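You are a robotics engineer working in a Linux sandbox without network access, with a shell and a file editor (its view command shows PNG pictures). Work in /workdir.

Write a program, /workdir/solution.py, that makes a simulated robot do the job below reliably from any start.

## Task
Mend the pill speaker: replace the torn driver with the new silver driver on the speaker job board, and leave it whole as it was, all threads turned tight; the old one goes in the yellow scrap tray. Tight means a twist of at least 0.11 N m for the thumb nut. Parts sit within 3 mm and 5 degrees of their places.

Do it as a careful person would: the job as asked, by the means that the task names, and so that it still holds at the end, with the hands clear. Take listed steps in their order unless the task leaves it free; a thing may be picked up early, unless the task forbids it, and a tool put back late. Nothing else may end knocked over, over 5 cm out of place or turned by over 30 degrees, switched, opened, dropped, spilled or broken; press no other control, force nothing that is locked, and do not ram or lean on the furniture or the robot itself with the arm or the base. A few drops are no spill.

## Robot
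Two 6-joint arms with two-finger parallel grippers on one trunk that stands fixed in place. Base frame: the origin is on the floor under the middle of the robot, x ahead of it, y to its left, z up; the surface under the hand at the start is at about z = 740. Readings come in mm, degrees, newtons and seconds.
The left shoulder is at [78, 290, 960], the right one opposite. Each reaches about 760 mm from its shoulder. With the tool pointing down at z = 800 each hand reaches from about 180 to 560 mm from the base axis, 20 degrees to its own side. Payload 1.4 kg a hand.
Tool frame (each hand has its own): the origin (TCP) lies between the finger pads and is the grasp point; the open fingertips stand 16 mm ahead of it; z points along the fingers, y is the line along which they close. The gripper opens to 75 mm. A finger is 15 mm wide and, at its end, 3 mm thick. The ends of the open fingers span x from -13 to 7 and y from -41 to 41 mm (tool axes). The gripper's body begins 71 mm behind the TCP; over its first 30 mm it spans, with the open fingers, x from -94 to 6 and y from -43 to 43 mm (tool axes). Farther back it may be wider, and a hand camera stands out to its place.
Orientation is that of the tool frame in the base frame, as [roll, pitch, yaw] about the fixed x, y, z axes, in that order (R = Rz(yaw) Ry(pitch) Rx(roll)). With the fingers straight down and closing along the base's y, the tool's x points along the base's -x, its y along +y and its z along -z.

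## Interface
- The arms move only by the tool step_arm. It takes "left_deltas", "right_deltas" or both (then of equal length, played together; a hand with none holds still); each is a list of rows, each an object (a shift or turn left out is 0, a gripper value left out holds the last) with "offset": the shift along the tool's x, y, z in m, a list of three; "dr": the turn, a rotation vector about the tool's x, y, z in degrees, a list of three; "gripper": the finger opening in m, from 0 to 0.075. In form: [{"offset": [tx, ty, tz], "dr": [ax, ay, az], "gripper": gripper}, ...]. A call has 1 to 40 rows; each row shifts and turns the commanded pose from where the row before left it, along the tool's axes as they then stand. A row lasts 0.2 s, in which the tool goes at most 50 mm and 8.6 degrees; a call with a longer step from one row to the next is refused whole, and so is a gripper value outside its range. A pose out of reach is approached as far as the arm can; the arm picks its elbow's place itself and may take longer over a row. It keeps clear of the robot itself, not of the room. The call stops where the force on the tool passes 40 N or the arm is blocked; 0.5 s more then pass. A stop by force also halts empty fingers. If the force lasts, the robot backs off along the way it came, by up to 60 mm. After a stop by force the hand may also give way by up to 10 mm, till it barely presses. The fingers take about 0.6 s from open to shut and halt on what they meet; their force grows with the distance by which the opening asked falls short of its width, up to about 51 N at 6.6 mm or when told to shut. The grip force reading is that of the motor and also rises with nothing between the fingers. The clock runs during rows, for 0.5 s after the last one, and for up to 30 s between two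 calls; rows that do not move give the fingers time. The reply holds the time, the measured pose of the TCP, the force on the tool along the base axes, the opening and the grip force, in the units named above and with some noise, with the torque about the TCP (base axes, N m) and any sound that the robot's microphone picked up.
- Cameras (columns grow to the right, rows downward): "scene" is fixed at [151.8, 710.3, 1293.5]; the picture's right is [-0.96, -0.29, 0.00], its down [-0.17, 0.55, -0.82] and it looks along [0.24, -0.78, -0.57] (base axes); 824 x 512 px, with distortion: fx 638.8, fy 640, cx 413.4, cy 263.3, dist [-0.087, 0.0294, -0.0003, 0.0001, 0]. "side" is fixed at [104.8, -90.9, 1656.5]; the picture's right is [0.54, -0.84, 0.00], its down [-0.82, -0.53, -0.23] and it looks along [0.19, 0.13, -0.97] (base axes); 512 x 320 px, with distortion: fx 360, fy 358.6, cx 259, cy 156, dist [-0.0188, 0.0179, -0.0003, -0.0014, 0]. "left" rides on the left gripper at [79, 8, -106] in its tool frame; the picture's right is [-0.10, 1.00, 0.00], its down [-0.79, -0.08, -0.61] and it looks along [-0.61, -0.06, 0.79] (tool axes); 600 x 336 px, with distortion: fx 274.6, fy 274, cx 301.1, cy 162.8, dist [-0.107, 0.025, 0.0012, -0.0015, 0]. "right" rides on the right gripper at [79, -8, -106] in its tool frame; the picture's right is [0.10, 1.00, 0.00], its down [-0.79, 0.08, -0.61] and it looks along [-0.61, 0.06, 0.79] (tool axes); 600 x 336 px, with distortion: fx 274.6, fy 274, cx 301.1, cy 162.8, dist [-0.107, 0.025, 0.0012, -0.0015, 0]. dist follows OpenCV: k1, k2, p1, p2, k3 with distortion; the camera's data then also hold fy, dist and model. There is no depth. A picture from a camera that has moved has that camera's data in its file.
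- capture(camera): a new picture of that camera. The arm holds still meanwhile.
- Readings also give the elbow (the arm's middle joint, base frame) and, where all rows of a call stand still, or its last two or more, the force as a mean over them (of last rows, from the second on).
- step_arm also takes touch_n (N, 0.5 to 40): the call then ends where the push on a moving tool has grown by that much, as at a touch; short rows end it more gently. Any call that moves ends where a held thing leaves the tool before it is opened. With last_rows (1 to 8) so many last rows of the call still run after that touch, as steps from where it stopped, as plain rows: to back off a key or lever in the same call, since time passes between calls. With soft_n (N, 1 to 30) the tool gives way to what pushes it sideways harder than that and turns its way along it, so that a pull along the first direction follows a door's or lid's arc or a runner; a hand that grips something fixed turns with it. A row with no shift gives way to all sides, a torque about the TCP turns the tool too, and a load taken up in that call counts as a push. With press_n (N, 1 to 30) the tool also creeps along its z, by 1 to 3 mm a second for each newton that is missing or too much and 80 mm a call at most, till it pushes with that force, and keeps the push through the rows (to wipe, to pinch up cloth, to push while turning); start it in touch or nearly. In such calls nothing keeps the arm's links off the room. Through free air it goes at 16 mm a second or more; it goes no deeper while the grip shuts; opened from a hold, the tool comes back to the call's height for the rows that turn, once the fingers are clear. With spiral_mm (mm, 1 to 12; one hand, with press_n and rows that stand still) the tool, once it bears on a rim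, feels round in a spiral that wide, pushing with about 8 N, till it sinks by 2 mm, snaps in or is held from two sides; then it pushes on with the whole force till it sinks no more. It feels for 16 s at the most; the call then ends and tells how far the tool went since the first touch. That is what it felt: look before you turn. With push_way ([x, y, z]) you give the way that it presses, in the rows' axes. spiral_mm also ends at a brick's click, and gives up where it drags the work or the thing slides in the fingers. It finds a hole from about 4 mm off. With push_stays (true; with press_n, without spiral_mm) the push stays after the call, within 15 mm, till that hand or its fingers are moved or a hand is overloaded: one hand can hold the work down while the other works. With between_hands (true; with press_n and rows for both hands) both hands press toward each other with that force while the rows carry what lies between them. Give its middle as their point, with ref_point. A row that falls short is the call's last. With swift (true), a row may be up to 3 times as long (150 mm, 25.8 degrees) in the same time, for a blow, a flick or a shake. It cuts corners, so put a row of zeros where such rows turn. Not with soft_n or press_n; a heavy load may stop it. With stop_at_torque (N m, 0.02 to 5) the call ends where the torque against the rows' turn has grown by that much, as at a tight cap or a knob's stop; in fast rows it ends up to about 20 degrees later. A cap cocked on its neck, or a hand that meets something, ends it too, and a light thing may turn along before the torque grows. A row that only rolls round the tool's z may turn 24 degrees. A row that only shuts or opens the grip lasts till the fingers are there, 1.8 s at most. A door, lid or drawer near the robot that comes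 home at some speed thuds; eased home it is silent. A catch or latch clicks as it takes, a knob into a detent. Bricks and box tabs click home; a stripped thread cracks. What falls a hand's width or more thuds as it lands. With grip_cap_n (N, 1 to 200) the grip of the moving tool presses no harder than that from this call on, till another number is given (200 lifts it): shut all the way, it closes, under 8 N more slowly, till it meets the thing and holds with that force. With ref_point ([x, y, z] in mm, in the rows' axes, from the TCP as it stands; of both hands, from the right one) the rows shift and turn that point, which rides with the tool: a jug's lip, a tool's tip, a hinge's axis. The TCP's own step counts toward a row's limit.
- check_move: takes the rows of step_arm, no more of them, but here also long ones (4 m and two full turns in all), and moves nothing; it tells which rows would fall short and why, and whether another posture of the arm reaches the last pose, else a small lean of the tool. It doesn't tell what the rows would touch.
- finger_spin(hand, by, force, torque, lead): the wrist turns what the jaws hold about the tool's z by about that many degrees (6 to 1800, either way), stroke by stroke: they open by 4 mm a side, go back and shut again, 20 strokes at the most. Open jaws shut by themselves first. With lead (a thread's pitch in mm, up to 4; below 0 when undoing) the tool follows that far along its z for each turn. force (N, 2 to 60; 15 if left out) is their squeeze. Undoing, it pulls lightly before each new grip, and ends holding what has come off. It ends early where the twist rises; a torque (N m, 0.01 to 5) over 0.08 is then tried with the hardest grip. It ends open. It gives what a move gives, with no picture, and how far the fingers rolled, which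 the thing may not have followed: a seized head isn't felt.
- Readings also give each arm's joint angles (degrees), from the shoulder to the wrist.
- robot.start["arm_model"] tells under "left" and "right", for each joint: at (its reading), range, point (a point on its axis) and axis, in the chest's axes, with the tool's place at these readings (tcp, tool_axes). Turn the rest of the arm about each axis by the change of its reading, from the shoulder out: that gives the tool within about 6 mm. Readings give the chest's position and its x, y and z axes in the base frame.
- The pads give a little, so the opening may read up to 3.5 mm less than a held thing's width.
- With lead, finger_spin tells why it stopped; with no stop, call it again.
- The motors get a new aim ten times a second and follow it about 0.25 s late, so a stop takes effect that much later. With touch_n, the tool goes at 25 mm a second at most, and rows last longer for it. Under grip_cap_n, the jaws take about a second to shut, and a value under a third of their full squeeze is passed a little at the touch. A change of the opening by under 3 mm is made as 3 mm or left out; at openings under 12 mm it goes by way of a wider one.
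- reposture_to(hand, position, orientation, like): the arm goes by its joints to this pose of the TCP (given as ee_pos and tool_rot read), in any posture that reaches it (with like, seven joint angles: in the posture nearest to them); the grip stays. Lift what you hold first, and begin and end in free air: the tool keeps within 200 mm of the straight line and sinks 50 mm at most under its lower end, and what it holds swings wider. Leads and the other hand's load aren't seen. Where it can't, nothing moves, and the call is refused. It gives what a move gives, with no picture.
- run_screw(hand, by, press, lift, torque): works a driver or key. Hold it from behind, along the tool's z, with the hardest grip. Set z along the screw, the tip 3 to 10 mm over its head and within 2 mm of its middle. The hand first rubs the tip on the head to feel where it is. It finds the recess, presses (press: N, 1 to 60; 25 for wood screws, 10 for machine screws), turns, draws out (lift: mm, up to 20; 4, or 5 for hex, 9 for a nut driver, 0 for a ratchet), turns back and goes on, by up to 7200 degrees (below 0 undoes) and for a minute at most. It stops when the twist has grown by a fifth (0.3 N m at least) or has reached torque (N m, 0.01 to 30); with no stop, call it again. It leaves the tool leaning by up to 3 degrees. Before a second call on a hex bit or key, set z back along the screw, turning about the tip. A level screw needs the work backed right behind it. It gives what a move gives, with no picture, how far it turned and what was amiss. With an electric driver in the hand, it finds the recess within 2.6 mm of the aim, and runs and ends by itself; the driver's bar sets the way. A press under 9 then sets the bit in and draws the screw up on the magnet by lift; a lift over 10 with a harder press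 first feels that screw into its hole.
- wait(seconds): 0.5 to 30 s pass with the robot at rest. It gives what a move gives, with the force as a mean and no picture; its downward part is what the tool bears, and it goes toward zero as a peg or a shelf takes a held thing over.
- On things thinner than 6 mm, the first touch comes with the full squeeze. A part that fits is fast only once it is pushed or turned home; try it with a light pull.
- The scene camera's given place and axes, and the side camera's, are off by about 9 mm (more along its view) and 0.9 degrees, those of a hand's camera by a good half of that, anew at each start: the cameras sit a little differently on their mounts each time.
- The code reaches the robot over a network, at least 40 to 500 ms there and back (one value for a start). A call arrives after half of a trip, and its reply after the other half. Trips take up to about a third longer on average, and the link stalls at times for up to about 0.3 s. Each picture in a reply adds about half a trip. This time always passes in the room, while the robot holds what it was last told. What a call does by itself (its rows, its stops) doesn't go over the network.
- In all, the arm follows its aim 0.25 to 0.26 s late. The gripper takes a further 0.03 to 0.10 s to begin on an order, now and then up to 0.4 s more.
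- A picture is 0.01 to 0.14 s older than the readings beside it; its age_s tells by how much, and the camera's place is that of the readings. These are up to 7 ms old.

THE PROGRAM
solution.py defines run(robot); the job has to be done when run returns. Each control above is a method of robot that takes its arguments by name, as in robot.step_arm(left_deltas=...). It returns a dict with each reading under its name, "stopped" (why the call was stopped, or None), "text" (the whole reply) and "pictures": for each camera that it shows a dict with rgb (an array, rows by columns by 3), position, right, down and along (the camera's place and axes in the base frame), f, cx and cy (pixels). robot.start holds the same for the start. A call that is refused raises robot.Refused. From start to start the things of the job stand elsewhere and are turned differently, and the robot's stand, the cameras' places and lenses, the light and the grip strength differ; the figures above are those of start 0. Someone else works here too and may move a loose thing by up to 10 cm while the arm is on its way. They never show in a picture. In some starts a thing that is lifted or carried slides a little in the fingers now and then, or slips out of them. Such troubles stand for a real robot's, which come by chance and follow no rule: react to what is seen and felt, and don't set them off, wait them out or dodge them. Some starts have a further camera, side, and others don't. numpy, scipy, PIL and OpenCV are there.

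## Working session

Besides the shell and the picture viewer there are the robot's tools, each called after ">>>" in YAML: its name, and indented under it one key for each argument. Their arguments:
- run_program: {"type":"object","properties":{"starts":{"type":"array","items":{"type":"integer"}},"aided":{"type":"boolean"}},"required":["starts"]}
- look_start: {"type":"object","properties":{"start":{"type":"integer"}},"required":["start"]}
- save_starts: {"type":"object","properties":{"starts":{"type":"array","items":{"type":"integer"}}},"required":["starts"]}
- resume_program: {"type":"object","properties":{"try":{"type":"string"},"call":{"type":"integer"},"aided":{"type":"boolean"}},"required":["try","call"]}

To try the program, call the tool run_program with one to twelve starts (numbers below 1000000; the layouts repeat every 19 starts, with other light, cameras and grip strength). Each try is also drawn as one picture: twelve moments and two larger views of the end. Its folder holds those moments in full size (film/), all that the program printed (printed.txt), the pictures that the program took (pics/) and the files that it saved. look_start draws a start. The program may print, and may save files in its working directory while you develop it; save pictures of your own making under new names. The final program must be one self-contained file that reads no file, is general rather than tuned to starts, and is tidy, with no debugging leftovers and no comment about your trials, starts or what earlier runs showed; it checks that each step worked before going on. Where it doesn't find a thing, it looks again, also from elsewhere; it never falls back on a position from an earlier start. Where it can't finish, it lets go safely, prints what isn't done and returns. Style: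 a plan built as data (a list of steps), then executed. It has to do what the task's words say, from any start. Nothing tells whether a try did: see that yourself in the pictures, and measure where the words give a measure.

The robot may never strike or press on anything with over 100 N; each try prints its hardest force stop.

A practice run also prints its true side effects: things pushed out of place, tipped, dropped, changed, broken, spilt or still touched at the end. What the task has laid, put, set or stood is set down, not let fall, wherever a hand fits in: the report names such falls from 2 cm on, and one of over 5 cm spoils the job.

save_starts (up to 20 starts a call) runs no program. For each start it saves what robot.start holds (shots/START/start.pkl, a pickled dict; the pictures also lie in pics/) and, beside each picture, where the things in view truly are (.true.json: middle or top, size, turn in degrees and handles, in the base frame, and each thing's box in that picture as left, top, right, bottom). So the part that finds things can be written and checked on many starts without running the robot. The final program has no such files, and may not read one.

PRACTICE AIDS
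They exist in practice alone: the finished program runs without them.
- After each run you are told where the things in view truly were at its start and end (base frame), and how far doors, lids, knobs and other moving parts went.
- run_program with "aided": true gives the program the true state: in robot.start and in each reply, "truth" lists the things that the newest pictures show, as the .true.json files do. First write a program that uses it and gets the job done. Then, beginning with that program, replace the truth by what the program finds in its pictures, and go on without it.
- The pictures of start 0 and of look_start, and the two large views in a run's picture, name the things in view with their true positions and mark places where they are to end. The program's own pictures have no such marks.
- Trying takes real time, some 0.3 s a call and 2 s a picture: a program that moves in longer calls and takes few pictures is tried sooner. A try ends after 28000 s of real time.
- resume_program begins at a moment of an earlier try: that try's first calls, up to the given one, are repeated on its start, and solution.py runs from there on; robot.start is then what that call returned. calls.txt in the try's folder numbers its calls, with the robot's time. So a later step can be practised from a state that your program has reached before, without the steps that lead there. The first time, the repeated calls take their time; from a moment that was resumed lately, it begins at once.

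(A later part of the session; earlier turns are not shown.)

View /workdir/tmp/a.png

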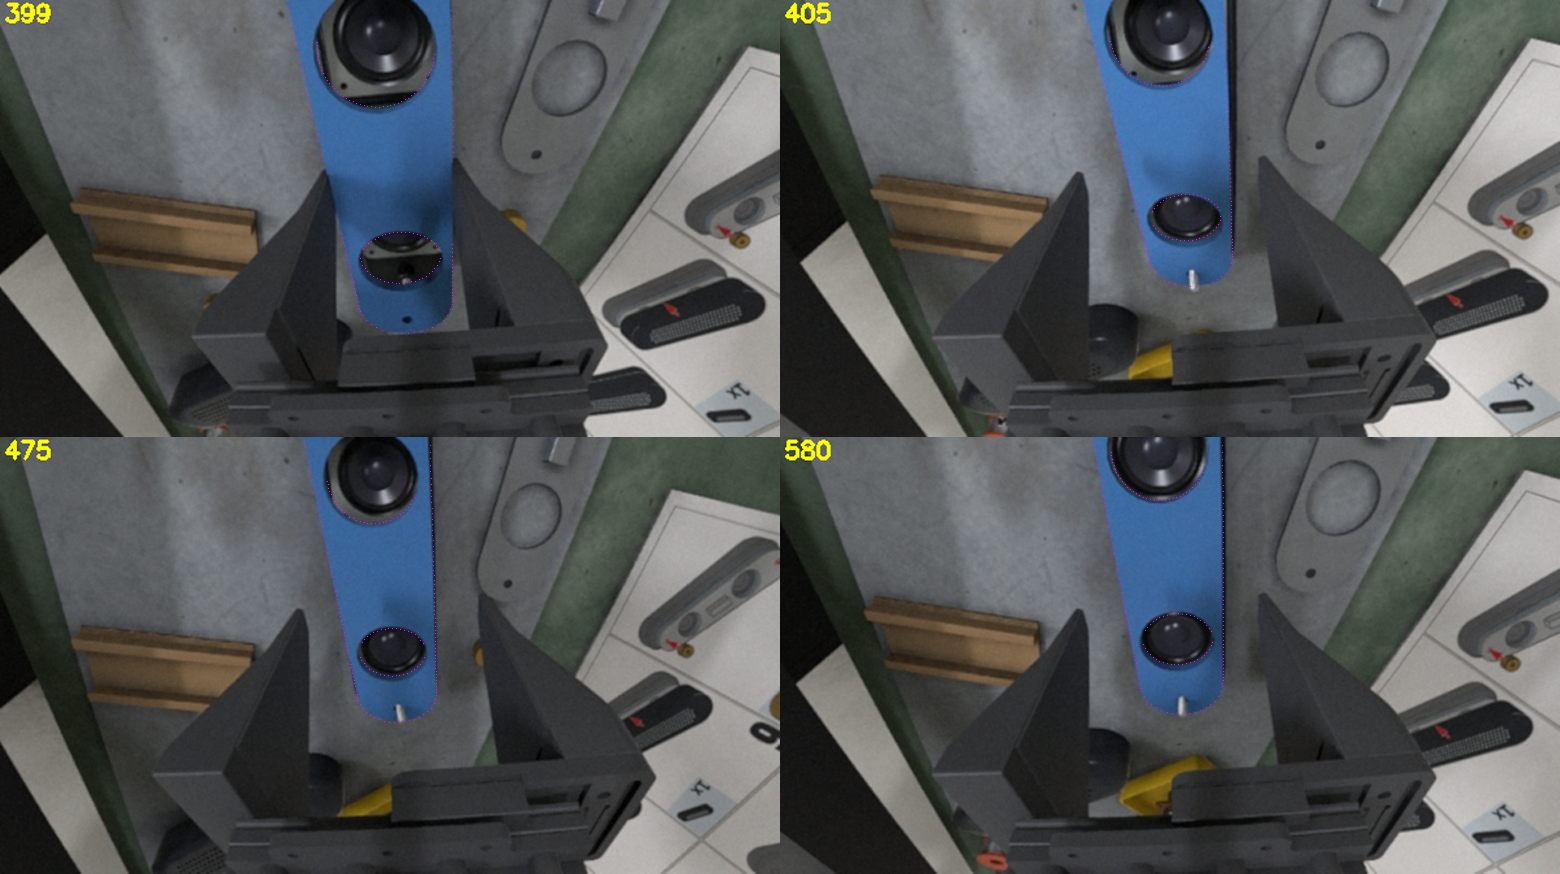

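```bash
cd /workdir && wc -l src/* && cat src/10_geom.py src/20_view.py src/25_fit.py
```

```text
   130 src/10_geom.py
   197 src/20_view.py
   127 src/25_fit.py
    36 src/27_map.py
   237 src/30_arm.py
    91 src/40_parts.py
   121 src/50_bench.py
   288 src/52_eyes.py
   171 src/55_plan.py
   353 src/60_skills.py
   158 src/70_job.py
   143 src/dev.py
  2052 total
from collections import namedtuple
from itertools import permutations

import cv2
import numpy as np
from scipy import ndimage as ndi
from scipy.optimize import least_squares
from scipy.spatial import cKDTree
from scipy.spatial.transform import Rotation

inv = np.linalg.inv
norm = np.linalg.norm


class Trouble(Exception):
    """A step could not be done."""


class Blocked(Trouble):
    """An arm didn't get where it was sent."""


# ---------------------------------------------------------------- poses (4 x 4, mm, degrees)

def pose_of(position, rotation):
    pose = np.eye(4)
    pose[:3, :3], pose[:3, 3] = rotation, position
    return pose


def at(x=0.0, y=0.0, z=0.0, yaw=0.0):
    """Pose of a level thing; arrays give a stack of poses."""
    x, y, z, yaw = np.broadcast_arrays(x, y, z, np.radians(yaw))
    pose = np.zeros(x.shape + (4, 4))
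    pose[..., 0, 0] = pose[..., 1, 1] = np.cos(yaw)
    pose[..., 1, 0], pose[..., 0, 1] = np.sin(yaw), -np.sin(yaw)
    pose[..., 2, 2] = pose[..., 3, 3] = 1
    pose[..., :3, 3] = np.stack([x, y, z], -1)
    return pose


def hand_at(x=0.0, y=0.0, z=0.0, heading=0.0, lean=0.0):
    """Tool pointing down, its camera looking toward heading, its fingers leaning that way."""
    tilt = Rotation.from_euler("y", 180 - lean, degrees=True).as_matrix()
    return at(x, y, z, heading) @ pose_of(0, tilt)


def yaw_of(pose):
    return np.degrees(np.arctan2(pose[..., 1, 0], pose[..., 0, 0]))


def heading_of(tool):
    return np.degrees(np.arctan2(-tool[..., 0, 1], tool[..., 1, 1]))


def tilt_of(pose):
    return np.degrees(np.arccos(np.clip(pose[2, 2], -1, 1)))


def levelled(pose, z):
    return at(pose[0, 3], pose[1, 3], z, yaw_of(pose))


def raised(pose, height):
    return at(z=height) @ pose


def placed(pose, points):
    return np.asarray(points, float) @ pose[:3, :3].T + pose[:3, 3]


def gap(start, end):
    """Shift and rotation vector from one pose to another, along the base axes."""
    turn = end[..., :3, :3] @ np.swapaxes(start[..., :3, :3], -1, -2)
    vector = Rotation.from_matrix(turn.reshape(-1, 3, 3)).as_rotvec(degrees=True)
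    return np.concatenate([end[..., :3, 3] - start[..., :3, 3], vector.reshape(turn.shape[:-1])], -1)


def nudged(pose, step):
    """The pose moved by a step as gap gives it."""
    turn = Rotation.from_rotvec(step[3:], degrees=True).as_matrix()
    return pose_of(pose[:3, 3] + step[:3], turn @ pose[:3, :3])


def wrapped(angle, period=360.0):
    return (angle + period / 2) % period - period / 2


class Chain:
    """The six moving joints of an arm, as the robot's own model gives them."""
    USED = [0, 1, 3, 4, 5, 6]

    def __init__(self, model, chest):
        self.zero = np.array(model["at"])[self.USED]
        self.low, self.high = np.array(model["range"])[self.USED].T
        self.points = placed(chest, model["point"])[self.USED]
        axes = np.array(model["axis"])[self.USED] @ chest[:3, :3].T
        self.axes = axes / norm(axes, axis=1)[:, None]
        self.tool = chest @ pose_of(model["tcp"], Rotation.from_matrix(np.array(model["tool_axes"]).T).as_matrix())
        self.twists = np.zeros((6, 4, 4))
        for twist, axis, point in zip(self.twists, self.axes, self.points):
            twist[:3, :3], twist[:3, 3] = np.cross(np.eye(3), axis), np.cross(point, axis)

    def forward(self, joints):
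        """Tool pose and its change per degree of each joint; joints may be a stack."""
        angles = np.radians(joints - self.zero)[..., None, None]
        pose, axes, points = np.broadcast_to(np.eye(4), angles.shape[:-3] + (4, 4)), [], []
        for k, twist in enumerate(self.twists):
            axes.append(pose[..., :3, :3] @ self.axes[k])
            points.append(pose[..., :3, :3] @ self.points[k] + pose[..., :3, 3])
            angle = angles[..., k, :, :]
            pose = pose @ (np.eye(4) + np.sin(angle) * twist + (1 - np.cos(angle)) * (twist @ twist))
        pose = pose @ self.tool
        axes, points = np.stack(axes, -2), np.stack(points, -2)
        shifts = np.radians(np.cross(axes, pose[..., None, :3, 3] - points))
        return pose, np.swapaxes(np.concatenate([shifts, axes], -1), -1, -2)

    def inverse(self, goal, joints, rounds=12):
        """Joints for a pose, found from the given ones on, and how far they miss it."""
        weight = np.array([1, 1, 1, 3, 3, 3.0])
        joints = np.broadcast_to(joints, goal.shape[:-2] + (6,)).astype(float)
        for _ in range(rounds):
            pose, slope = self.forward(joints)
            miss, slope = gap(pose, goal) * weight, slope * weight[:, None]
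            if abs(miss).max() < 1e-3:
                break
            back = np.swapaxes(slope, -1, -2)
            step = np.linalg.solve(back @ slope + 0.003 * np.eye(6), back @ miss[..., None])[..., 0]
            joints = joints + step / np.maximum(1, abs(step).max(-1, keepdims=True) / 25)
        return joints, norm(miss, axis=-1)


# ---------------------------------------------------------------- pictures

class View:
    """A picture with its lens and the camera's pose."""

    def __init__(self, picture, pose):
        self.rgb, self.pose = picture["rgb"], pose
        self.lens = np.array([[picture["f"], 0, picture["cx"]], [0, picture["fy"], picture["cy"]], [0, 0, 1]])
        self.dist = np.array(picture["dist"], float)
        self.log = np.log(self.rgb.astype(np.float32) + 30)
        self.free = np.ones(self.rgb.shape[:2], np.uint8)

    def pixels(self, points):
        local = (np.asarray(points, float) - self.pose[:3, 3]) @ self.pose[:3, :3]
        depth = np.maximum(local[..., 2], 1e-3)
        x, y = np.clip(local[..., 0] / depth, -3, 3), np.clip(local[..., 1] / depth, -3, 3)
        k1, k2, p1, p2 = self.dist[:4]
        r = x * x + y * y
        gain = 1 + k1 * r + k2 * r * r
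        bent = np.stack([x * gain + 2 * p1 * x * y + p2 * (r + 2 * x * x),
                         y * gain + 2 * p2 * x * y + p1 * (r + 2 * y * y)], -1)
        return bent * np.diag(self.lens)[:2] + self.lens[:2, 2]

    def on_plane(self, pixels, plane):
        """Where the rays through the pixels meet the xy plane of a pose: x and y in that pose's frame."""
        flat = cv2.undistortPointsIter(np.asarray(pixels, float).reshape(-1, 1, 2), self.lens, self.dist,
                                       None, None, (3, 30, 1e-8))[:, 0]
        camera = inv(plane) @ self.pose
        rays = np.c_[flat, np.ones(len(flat))] @ camera[:3, :3].T
        return camera[:2, 3] - rays[:, :2] * (camera[2, 3] / np.minimum(rays[:, 2:], -1e-3))

    def sample(self, image, pixels):
        """Values of an image of this view at pixels given as rows x columns x 2."""
        return cv2.remap(image, pixels.astype(np.float32), None, cv2.INTER_LINEAR)

    def shows(self, pixels):
        spots = np.round(pixels).astype(int)
        height, width = self.free.shape
        inside = ((spots >= 2) & (spots < [width - 2, height - 2])).all(-1)
        return inside & (self.free[spots[..., 1].clip(0, height - 1), spots[..., 0].clip(0, width - 1)] > 0)

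    def hide(self, points, margin=2):
        """Take the outline of a convex body out of the usable part of the picture."""
        hull = cv2.convexHull(np.round(self.pixels(points)).astype(np.int32))
        cv2.fillConvexPoly(self.free, hull, 0)
        cv2.polylines(self.free, [hull], True, 0, 2 * margin + 1)

    def from_above(self, plane, half_x, half_y, step):
        """The picture laid onto a plane (first index along its x), and which cells it shows."""
        x, y = np.meshgrid(np.arange(-half_x, half_x + 1e-6, step), np.arange(-half_y, half_y + 1e-6, step),
                           indexing="ij")
        pixels = self.pixels(placed(plane, np.stack([x, y, 0 * x], -1)))
        return self.sample(self.log, pixels), self.shows(pixels)


def rises(view, colour, pixels, normals, reach):
    """Along each normal: the offset and the height of the steepest rise of a colour (None: of any change)."""
    offsets = np.arange(-reach - 2, reach + 2.01, 0.5)
    profile = view.sample(view.log, pixels[:, None] + normals[:, None] * offsets[:, None])
    slope = ndi.gaussian_filter1d(profile, 1.4, axis=1, order=1)[:, 3:-3]
    slope = norm(slope, axis=2) / 3 ** 0.5 if colour is None else slope @ colour
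    rows, best = np.arange(len(slope)), slope[:, 1:-1].argmax(1) + 1
    before, peak, after = slope[rows, best - 1], slope[rows, best], slope[rows, best + 1]
    offset = offsets[3:-3][best] + 0.25 * (before - after) / np.minimum(before - 2 * peak + after, -1e-6)
    return offset, np.where((peak >= before) & (peak >= after), peak, 0)


# The outline of a finger as its own camera sees it: x, thickness from the inner face, z.
FINGER = np.array([[5.29, 22.25, -47.34], [5.23, 7.45, -11.82], [5.10, 2.95, 14.15], [6.18, 0, 15.29],
                   [-6.07, 0.08, 15.97], [-19.03, 0, 0.66], [-34.77, 1.12, -16.34], [-49.14, 2.08, -32.34]])
FINGER_SPOTS = [np.linspace(*span) for span in ((.05, .9, 10), (.1, .88, 8), (.5, .5, 1), (.25, .8, 4),
                                                (.2, .9, 4), (.1, .9, 4), (.1, .9, 4))]


def finger_edges(width):
    """Points on the outlines of both fingers in the tool frame, and the outlines' directions."""
    legs = np.diff(FINGER, axis=0)
    points = np.vstack([start + spots[:, None] * leg for start, leg, spots in zip(FINGER, legs, FINGER_SPOTS)])
    ways = np.repeat(legs / norm(legs, axis=1)[:, None], [len(spots) for spots in FINGER_SPOTS], axis=0)
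    points[:, 1] += width / 2
    mirror = np.array([1, -1, 1])
    return np.vstack([points, points * mirror]), np.vstack([ways, -ways * mirror])


def fit_mount(shots, nominal):
    """The camera's pose in the tool frame from (view, opening) pairs, and the share of edges that agree."""
    state = np.zeros(7)
    for reach in (30, 20, 10, 6, 4, 3, 2, 2):
        found = []
        for view, width in shots:
            view.pose = nudged(nominal, state[:6])
            points, ways = finger_edges(width)
            pixels = view.pixels(points)
            along = view.pixels(points + 0.1 * ways) - pixels
            normals = along[:, ::-1] * [-1, 1] / norm(along, axis=1)[:, None]
            offset, height = rises(view, np.ones(3) / 3, pixels, normals, reach)
            found.append((view, points, pixels + normals * offset[:, None], normals, height > 0.03))

        def misses(values):
            result = []
            for view, points, targets, normals, good in found:
                view.pose = nudged(nominal, values[:6])
                result.append((((view.pixels(points) - targets) * normals).sum(1) + values[6])[good])
            return np.concatenate(result + [values * [.03, .03, .03, .2, .2, .2, 1]])

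        state = least_squares(misses, state, loss="soft_l1", f_scale=max(0.3, reach / 10), max_nfev=8).x
    agree = (abs(misses(state)[:-7]) < 0.6).sum() / sum(len(item[1]) for item in found)
    return nudged(nominal, state[:6]), agree


HOLE_PITCH = np.array([5.755, 6.145])
HOLE_CELLS = np.array([(i, j) for i in range(-13, 14) for j in range(-2, 3) if abs(i) + abs(j) < 15], float)


def dark_dots(view, plane):
    """Middles of the small round dark spots on a plane, in its frame, and a test of where they would show."""
    flat, shown = view.from_above(plane, 190, 190, 0.5)
    shown = ndi.minimum_filter(shown, 7, mode="constant")
    grey = np.log(np.exp(flat).mean(2).clip(30) - 22)
    pit = cv2.GaussianBlur(grey, (0, 0), 4.2) - cv2.GaussianBlur(grey, (0, 0), 1.9)
    i, j = np.nonzero((pit == ndi.maximum_filter(pit, 7)) & (pit > 0.05) & shown)
    ii, jj = pit[i + 1, j] - 2 * pit[i, j] + pit[i - 1, j], pit[i, j + 1] - 2 * pit[i, j] + pit[i, j - 1]
    ij = (pit[i + 1, j + 1] + pit[i - 1, j - 1] - pit[i + 1, j - 1] - pit[i - 1, j + 1]) / 4
    gi, gj = (pit[i + 1, j] - pit[i - 1, j]) / 2, (pit[i, j + 1] - pit[i, j - 1]) / 2
    det = ii * jj - ij ** 2
    keep = det > 0.12 * (ii + jj) ** 2
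    det = np.where(keep, det, 1)
    return (np.c_[i - (jj * gi - ij * gj) / det, j - (ii * gj - ij * gi) / det][keep] * 0.5 - 190,
            lambda spots: shown[tuple(np.round(2 * spots + 380).clip(0, 760).astype(int).T)])


def hole_lattice(view, guess):
    """The grille's holes near a guess of its top: their places on the grille and their pixels, or None."""
    flat, shows = dark_dots(view, guess)
    if len(flat) < 50:
        return None
    distance, neighbour = cKDTree(flat).query(flat, 5)
    inner = np.nonzero((abs(distance[:, 1:] - 6) < 1.4).all(1))[0]
    if len(inner) < 10:
        return None
    seed = inner[np.argmin(norm(flat[inner] - np.median(flat[inner], 0), axis=1))]
    inner = inner[norm(flat[inner] - flat[seed], axis=1) < 90]
    links = (flat[neighbour[inner, 1:]] - flat[inner, None]).reshape(-1, 2) @ [1, 1j]
    angle = np.angle(((links / abs(links)) ** 4).sum()) / 4
    grid = (flat - flat[seed]) @ [1, 1j] * np.exp(-1j * angle) / np.median(distance[inner, 1:])
    if grid[inner].imag.std() > grid[inner].real.std():
        grid = grid * (1j if angle > 0 else -1j)
    grid = np.c_[grid.real, grid.imag]
    for radius in (1.6, 2.6, 4.5, 8, 14, 30):
        cells = np.round(grid)
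        good = (norm(grid - cells, axis=1) < 0.25) & (norm(cells, axis=1) < radius)
        if good.sum() < 5:
            return None
        if radius < 3:
            lifted = np.c_[flat, np.ones(len(flat))]
            grid = lifted @ np.linalg.lstsq(lifted[good], cells[good], rcond=None)[0]
        else:
            mapping = cv2.findHomography(flat[good], cells[good])[0]
            if mapping is None:
                return None
            grid = cv2.perspectiveTransform(flat[None], mapping)[0]
    good = norm(grid - np.round(grid), axis=1) < 0.12
    cells, options = np.round(grid[good]), []
    for shift in np.array(list(np.ndindex(29, 5))) - (14, 2):
        size = abs(cells + shift)
        fits = (size[:, 0] <= 13) & (size[:, 1] <= 2) & (size.sum(1) < 15)
        due = shows(cv2.perspectiveTransform((HOLE_CELLS - shift)[None], inv(mapping))[0]).sum()
        options.append((1.5 * fits.sum() - 0.5 * due, (cells + shift)[fits], flat[good][fits]))
    options.sort(key=lambda option: -option[0])
    score, cells, spots = options[0]
    if score - options[1][0] < 0.9 or len(cells) < 60:
        return None
    zeros = np.zeros(len(cells))
    return np.c_[cells * HOLE_PITCH, zeros], view.pixels(placed(guess, np.c_[spots, zeros]))


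def sight_grille(view, guess):
    """The pose of the grille's top and that measurement's weight matrix in the camera's frame, or None."""
    holes = hole_lattice(view, guess)
    if holes is None:
        return None
    points, pixels = holes
    _, turn, shift = cv2.solvePnP(points, pixels, view.lens, view.dist)
    seen = view.pose @ pose_of(shift[:, 0], cv2.Rodrigues(turn)[0])
    if norm(view.pixels(placed(seen, points)) - pixels, axis=1).mean() > 0.5 or tilt_of(seen) > 30:
        return None
    seen = inv(view.pose) @ seen

    def project(pose):
        return view.pixels(placed(view.pose @ pose, points)).ravel()

    slope = np.array([project(nudged(seen, step)) - project(seen) for step in 0.01 * np.eye(6)]).T / 0.01
    spread = inv(slope.T @ slope) * 0.2 ** 2 + np.diag([.4, .4, .4, .2, .2, .1]) ** 2
    top = view.pose @ seen
    return top @ at(yaw=180 * (top[:2, 0] @ guess[:2, 0] < 0)), inv(np.linalg.cholesky(spread))


# ---------------------------------------------------------------- fitting shapes to pictures

def disc(radius, z, x=0.0, y=0.0):
    angles = np.linspace(0, 2 * np.pi, 32, endpoint=False) + np.pi / 32
    return np.c_[x + radius * np.cos(angles), y + radius * np.sin(angles), np.full(32, float(z))]


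def slab(length, width, radius, z):
    """A level rectangle with rounded corners."""
    points = disc(radius, z)
    points[:, :2] += np.sign(points[:, :2]) * [length / 2 - radius, width / 2 - radius]
    return points


class Edge:
    """The outline of a convex solid, and the colour that rises on the way out of it (None: any change).

    With side 1 or -1, only the part that faces the camera or faces away from it shows."""

    def __init__(self, solid, colour=None, side=0):
        self.solid, self.colour, self.side = solid, colour, side


def outline(view, pose, edge):
    """Points about 3 pixels apart on an edge, their pixels and the outward normals."""
    solid = edge.solid
    local = placed(inv(view.pose) @ pose, solid)
    flat = local[:, :2] / np.maximum(local[:, 2:], 5) * view.lens[0, 0]
    order = cv2.convexHull(flat.astype(np.float32), returnPoints=False)[:, 0]
    order = np.r_[order, order[0]]
    run = np.r_[0, np.cumsum(norm(np.diff(flat[order], axis=0), axis=1))]
    stops = np.linspace(0, run[-1], int(np.clip(run[-1] / 3, 10, 200)), endpoint=False)
    points, ahead = (np.array([np.interp(stops + step, run, column) for column in solid[order].T]).T
                     for step in (0, 0.3))
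    pixels = view.pixels(placed(pose, points))
    along = view.pixels(placed(pose, ahead)) - pixels
    normals = along[:, ::-1] * [1, -1] / (norm(along, axis=1)[:, None] + 1e-9)
    facing = ((view.pixels(placed(pose, points - [0, 0, 1])) - pixels) * normals).sum(1)
    keep = facing * edge.side >= 0.3 * abs(edge.side)
    return points[keep], pixels[keep], normals[keep]


def seek_shape(view, guess, edges, span, swing, allowed=None):
    """The pose, up to span mm and swing degrees from a guess, that has most of its edges on the picture's."""
    step = 0.6 if span < 20 else 1.5
    plane = guess @ at(z=max(np.median(edge.solid[:, 2]) for edge in edges))
    spots, ways, colours = [], [], []
    for edge in edges:
        _, pixels, normals = outline(view, guess, edge)
        keep = view.shows(pixels) | (span >= 20)
        if keep.sum() > 1:
            pixels, normals = pixels[keep][::2], normals[keep][::2]
            spots.append(view.on_plane(pixels, plane) @ [1, 1j])
            along = view.on_plane(pixels + normals[:, ::-1] * [-0.2, 0.2], plane) @ [1, 1j] - spots[-1]
            ways.append(np.angle(along * 1j))
            colours += [edge.colour] * len(pixels)
    if not spots:
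        return guess, 0.0
    spots, ways = np.concatenate(spots) / step, np.concatenate(ways)
    rim, half = int(abs(spots).max()) + 2, int(span / step)
    flat, shown = view.from_above(plane, (rim + half) * step, (rim + half) * step, step)
    slope = [ndi.gaussian_filter(flat, (1.2, 1.2, 0), order=order) * 1.2 for order in ((1, 0, 0), (0, 1, 0))]
    shown, strengths, best = ndi.binary_erosion(shown, iterations=3), {}, (guess, -1.0)

    def strength(colour, way):
        if (id(colour), way) not in strengths:
            cos, sin = np.cos(way * np.pi / 12), np.sin(way * np.pi / 12)
            across, along = slope[0] * cos + slope[1] * sin, slope[1] * cos - slope[0] * sin
            across, along = (norm(part, axis=2) / 3 ** 0.5 if colour is None else part @ colour
                             for part in (across, along))
            rise = np.maximum(across - abs(along), 0)
            strengths[id(colour), way] = np.where(shown, rise / (rise + 0.04), 0.12).astype(np.float32)
        return strengths[id(colour), way]

    turns = int(np.radians(swing) * rim / 1.5)
    for turn in np.radians(swing) * np.arange(-turns, turns + 1) / max(turns, 1):
        score = np.zeros((2 * half + 1, 2 * half + 1), np.float32)
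        for spot, way, colour in zip(spots * np.exp(1j * turn), np.round((ways + turn) * 12 / np.pi) % 24, colours):
            i, j = rim + round(spot.real), rim + round(spot.imag)
            score += strength(colour, way)[i:i + 2 * half + 1, j:j + 2 * half + 1]
        if allowed is not None:
            score *= allowed
        i, j = np.unravel_index(score.argmax(), score.shape)
        if score[i, j] / len(spots) > best[1]:
            best = guess @ at((i - half) * step, (j - half) * step, 0, np.degrees(turn)), score[i, j] / len(spots)
    return best


def fit_shape(view, start, edges, spread, reach=3):
    """Move a pose till the edges lie on the picture's own; returns it and the share of edges that agree.

    spread tells how far the pose may be off along and about its own axes."""
    state, pose, agree = np.zeros(6 + len(edges)), start, 0.0

    def moved(values):
        return start @ nudged(np.eye(4), values[:6] * spread)

    for reach in [size for size in (12, 8, 5, 3, 2, 1.5, 1.5) if size <= reach]:
        slopes, misses, total = [], [], 0
        poses = [moved(state[:6] + step) for step in 0.01 * np.eye(6)]
        for k, edge in enumerate(edges):
            points, pixels, normals = outline(view, pose, edge)
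            if not len(points):
                continue
            swell = 0.4 * np.eye(len(edges))[k]
            pixels = pixels + normals * (swell @ state[6:])
            offset, height = rises(view, edge.colour, pixels, normals, reach)
            shown = view.shows(pixels)
            good = shown & (height > 0.015) & view.shows(pixels + normals * offset[:, None])
            before = view.pixels(placed(pose, points[good]))
            shifts = [((view.pixels(placed(other, points[good])) - before) * normals[good]).sum(1) / 0.01
                      for other in poses]
            slopes.append(np.c_[np.array(shifts).T, np.tile(swell, (good.sum(), 1))])
            misses.append(offset[good])
            total += shown.sum()
        slope, miss = np.vstack(slopes), np.concatenate(misses)
        if len(miss) < 10:
            return pose, 0.0
        step = 0 * state
        for scale in np.geomspace(reach, max(0.7, reach / 5), 5):
            weight = min(1, 100 / len(miss)) / max(1, reach / 4) / (1 + ((miss - slope @ step) / scale) ** 2) ** 2
            step = np.linalg.solve(slope.T * weight @ slope + np.eye(len(state)), slope.T @ (weight * miss) - state)
        state = state + step
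        pose, agree = moved(state), (abs(miss - slope @ step) < 0.8).sum() / max(total, 25)
    return pose, agree
```

```bash
cd /workdir && cat src/30_arm.py
```

```text
# ---------------------------------------------------------------- arms

FRICTION = np.array([0.3, 0.85, 0.85, 0.6, 0.65, 0.55])     # degrees a joint trails its aim, as a rule
STIFFNESS = np.radians([80, 80, 80, 10, 10, 10])            # N m per degree
POSTURE = np.array([0, 30, 75, 72, 90, 0.0])
STILL = {"offset": [0, 0, 0]}
WRIST = np.array([-44, 0, -190.0])                          # in the tool frame
PLAY = np.array([0.17, 0.04, 0.02, 0.03, 0.06, 0.03])       # degrees a link trails its motor


def tool_reading(reply, side):
    return pose_of(reply[side + "_ee_pos"],
                   Rotation.from_euler("xyz", reply[side + "_tool_rot"], degrees=True).as_matrix())


def camera_reading(picture):
    axes = np.array([picture["right"], picture["down"], picture["along"]]).T
    return pose_of(picture["position"], Rotation.from_matrix(axes).as_matrix())


class Arm:
    """One arm: its readings, its calibration, and moves that allow for its soft joints."""

    def __init__(self, robot, side):
        start = robot.start
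        self.robot, self.side, self.sign = robot, side, 1 if side == "left" else -1
        self.chain = Chain(start["arm_model"][side], pose_of(start["chest position"], np.array(start["chest axes"]).T))
        self.set_errors(np.zeros((3, 6)))
        self.mount = self.given_mount = inv(tool_reading(start, side)) @ camera_reading(start["pictures"][side])
        self.load, self.droop, self.friction = np.zeros(6), np.zeros(6), FRICTION.copy()
        self.other = self.part = None
        self.unsure = self.learned = self.parked = False
        self.note(start)
        self.aim = self.joints

    def note(self, reply):
        joints = np.array(reply[self.side + "_joint angles"])[Chain.USED]
        self.joints = self.chain.inverse(tool_reading(reply, self.side), joints)[0]
        if reply.get("stopped"):
            self.aim, self.unsure = self.joints, True
        self.width = reply[self.side + "_width"]
        self.twist = reply[self.side + "_moment"][2]

    def call(self, control, **arguments):
        reply = control(**arguments)
        self.note(reply)
        self.other.note(reply)
        return reply

    # -- where the links truly are

    def set_errors(self, errors):
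        """Rows, each in units of its likely size: the joints' offsets, their sag, the shift of the arm's base."""
        self.errors = errors
        middle = at(400, 0, 800)
        self.base = middle @ nudged(np.eye(4), errors[2] * [20, 20, 20, 0.5, 0.5, 0.5]) @ inv(middle)

    def strain(self, joints):
        """How hard the wrist's weight bears on each joint, compared with the usual posture."""
        pose, slope = self.chain.forward(joints)
        lever = pose[..., None, :3, :3] @ np.array([-44, 0, -110.0])
        weight = np.degrees(slope[..., 2, :]) + np.cross(np.swapaxes(slope[..., 3:, :], -1, -2), lever)[..., 2]
        return weight / 100 + [0, 4, 2.6, 0, 0, 0]

    def links(self, joints, strain=None):
        strain = self.strain(joints) if strain is None else strain
        return joints + self.errors[0] * [0.6, 0.7, 0.7, 3, 1.5, 3] + self.errors[1] * strain * 0.3

    def trail(self):
        return PLAY * np.clip((self.aim - self.joints) / 0.3, -1, 1)

    @property
    def pose(self):
        return self.base @ self.chain.forward(self.links(self.joints) - self.trail())[0]

    def solve(self, poses, start=None):
        """Joint readings at which the tool truly stands at the poses, and the degrees left to the limits."""
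        if start is None:
            start = np.broadcast_to(POSTURE, poses.shape[:-2] + (6,)).copy()
            bearing = self.bearing(poses @ np.r_[WRIST, 1])
            start[..., 0] = bearing * self.chain.axes[0, 2]
            start[..., 5] = wrapped(bearing - heading_of(poses)) * self.chain.axes[0, 2]
        links, miss = self.chain.inverse(inv(self.base) @ poses, start)
        joints = 2 * links - self.links(links)
        joints += links - self.links(joints)
        room = np.minimum(joints - self.chain.low, self.chain.high - joints)
        room[..., 2] -= 15
        return joints, np.where(miss < 0.5, room.min(-1), -90)

    # -- moving

    def bend(self, joints, load):
        """How far the aim must lead the joints for the tool to give a force (N) and a torque (N m)."""
        slope = self.chain.forward(joints)[1]
        return np.einsum("...ij,i->...j", slope, load * np.r_[[np.degrees(1e-3)] * 3, 1, 1, 1]) / STIFFNESS

    def rows(self, aims, grip=None, swift=False):
        """Rows for step_arm that take the aim through these joint values."""
        rows, poses = [], self.chain.forward(np.vstack([self.aim, aims]))[0]
        for before, after in zip(poses, poses[1:]):
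            whole = gap(before, after)
            parts = int(max(norm(whole[:3]) / 48, norm(whole[3:]) / 8.3) / (3 if swift else 1)) + 1
            for part in range(parts):
                axes = nudged(before, whole * part / parts)[:3, :3]
                rows.append({"offset": (whole[:3] @ axes / parts / 1000).tolist(),
                             "dr": (whole[3:] @ axes / parts).tolist()})
        if grip is not None:
            rows[0]["gripper"] = grip / 1000
        self.aim, self.parked = aims[-1], False
        return rows

    def lead(self, poses):
        """Aims that take the tool through the poses, ahead of its friction and its load."""
        joints, room = self.solve(np.array(poses))
        if room[0] < -60:
            joints[0], room[0] = self.joints, 0
        met = np.nonzero(room > -60)[0]
        if room[-1] < -5 or np.diff(met).max() > 8:
            raise Trouble(f"the {self.side} arm can't reach {poses[-1][:3, 3].round()}")
        joints = np.array([np.interp(np.arange(len(poses)), met, column[met]) for column in joints.T]).T
        way, ways, reached = np.clip((self.aim - self.joints - self.droop) / self.friction, -1, 1), [], joints[0]
        for target in joints[1:]:
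            moves = abs(target - reached) > 0.04
            way, reached = np.where(moves, np.sign(target - reached), way), np.where(moves, target, reached)
            ways.append(way)
        self.way = np.where(abs(joints[-1] - joints[max(-3, -len(joints))]) > 0.4, way, 0)
        aims = joints + np.array(ways[:1] + ways) * (self.friction + PLAY) + self.droop + self.bend(joints, self.load)
        return np.clip(aims, self.chain.low + 0.5, self.chain.high - 0.5)

    def bearing(self, point):
        way = np.asarray(point)[..., :2] - self.chain.points[0, :2]
        return np.degrees(np.arctan2(way[..., 1], way[..., 0]))

    def line(self, start, end, speed):
        """Poses after start up to end, so many mm apart, turning the way that the wrist can."""
        first, last = (self.bearing(pose[:3, 3]) + wrapped(heading_of(pose) - self.bearing(pose[:3, 3]))
                       for pose in (start, end))
        rest = gap(start, nudged(end, np.r_[0, 0, 0, 0, 0, first - last]))
        count = int(max(norm(rest[:3]) / speed, (norm(rest[3:]) + abs(last - first)) / min(7, speed / 3))) + 1
        return [nudged(nudged(start, rest * share), np.r_[0, 0, 0, 0, 0, (last - first) * share])
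                for share in np.arange(1, count + 1) / count]

    def path(self, goals, speed):
        poses = [self.pose]
        for goal in goals:
            poses += self.line(poses[-1], goal, speed)
        return self.lead(poses)

    def send(self, rows, rest=1, **options):
        rows = rows + [STILL] * rest
        for first in range(0, len(rows), 40):
            reply = self.call(self.robot.step_arm, **{self.side + "_deltas": rows[first:first + 40]}, **options)
            if reply["stopped"]:
                if "stop_at_torque" in options and "torque" in reply["stopped"]:
                    return True
                raise Trouble(f"the {self.side} arm {reply['stopped'].split(';')[0]}")
        return False

    def reset(self):
        """Tell the arm to stand where it is, so that its aim is known again."""
        pose = self.chain.forward(self.joints)[0]
        joints = self.joints
        self.call(self.robot.reposture_to, hand=self.side, position=pose[:3, 3].tolist(),
                  orientation=Rotation.from_matrix(pose[:3, :3]).as_euler("xyz", degrees=True).tolist(),
                  like=np.insert(joints, 2, 0).tolist())
        self.aim, self.unsure = joints, False

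    def move(self, *goals, speed=35, grip=None, rest=1, free=True):
        """Go through the goals; in free air, learn from the end how far the joints trail."""
        self.send(self.rows(self.path(goals, speed), grip), rest)
        if free and rest:
            surprise = np.clip(self.lag() - self.way * self.friction, -0.5, 0.5)
            self.droop = self.droop + 0.12 * surprise * abs(self.way)
            self.friction = np.maximum(0.1, self.friction + 0.12 * surprise * self.way)

    def lag(self):
        """How far friction keeps the joints from their aim, with the tool in free air."""
        lag = self.aim - self.joints - self.droop - self.bend(self.joints, self.load)
        if (abs(lag) - self.friction).max() > 2:
            self.reset()
            raise Blocked(f"the {self.side} arm is held back")
        return lag

    def approach(self, goal, tolerance):
        """Come down onto a pose, with every joint running in, and again with a trim till it is met."""
        target, above = self.solve(np.array([goal, raised(goal, 12)]))[0]
        way = np.where(target - above < -0.2, -1, 1)
        run = way * np.maximum(abs(target - above), [0.6, 0.6, 0.6, 1, 1, 1])
        middle, ahead, trim = target + self.droop + self.bend(target, self.load), way * (self.friction + PLAY), 0
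        for attempt in range(6):
            back = middle - run - ahead
            self.send(self.rows(np.array([(self.aim + back) / 2, back, back]
                                         + [middle + ahead + trim - run * share for share in (0.75, 0.5, 0.25, 0)])))
            self.lag()
            miss = gap(goal, self.pose)
            if max(norm(miss[:2]), abs(miss[2]) / 3, 1.5 * norm(miss[3:])) < tolerance * (1 + attempt / 8):
                break
            trim = np.clip(trim + (1 if attempt == 0 else 0.6) * (target - self.joints + self.trail()), -1, 1)

    def onward(self, drop, speed=3):
        """Go on straight down, keeping each joint's lead."""
        start = self.pose
        joints = self.solve(np.array([start] + self.line(start, raised(start, -drop), speed)))[0]
        self.send(self.rows(self.aim + joints[1:] - joints[0]))

    def rise(self, height):
        """Go up; at the end of the arm's reach, toward the shoulder too."""
        pose = self.pose
        inward = (self.chain.points[0] - pose[:3, 3])[:2]
        goals = at(*np.outer(inward / norm(inward), [0, 10, 25, 50]), height) @ pose
        self.move(goals[(self.solve(goals)[1] > 0).argmax()], speed=8, free=False)

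    def pushing(self, joints, force):
        """Rows that make the tool, held at these joints, push upward with a force (downward below 0)."""
        aim = joints + self.droop + self.bend(joints, np.array([0, 0, force, 0, 0, 0.0]))
        return self.rows(self.aim + np.outer([0.25, 0.5, 0.75, 1], aim - self.aim))

    def grip(self, width, force=200):
        self.send([{"gripper": width / 1000}], rest=0, grip_cap_n=force)

    # -- looking

    def look(self):
        """A picture of the hand's camera, with the gripper masked out."""
        picture = self.robot.capture(camera=self.side)["pictures"][self.side]
        self.joints = self.chain.inverse(camera_reading(picture) @ inv(self.given_mount), self.joints)[0]
        tool = self.pose
        view = View(picture, tool @ self.mount)
        view.tool, view.joints, view.trail, view.arm = tool, self.joints, self.trail(), self.side
        outline = np.vstack([FINGER, [[5, 0, -50], [5, 30, -62], [-55, 25, -62]]]) + [0, self.width / 2, 0]
        for side in (1, -1):
            view.hide(placed(tool, outline[:7] * [1, side, 1]))
            view.hide(placed(tool, outline[[0, 1, 6, 7, 8, 9, 10]] * [1, side, 1]))
        view.free[258:, 100:500] = 0
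        return view
```

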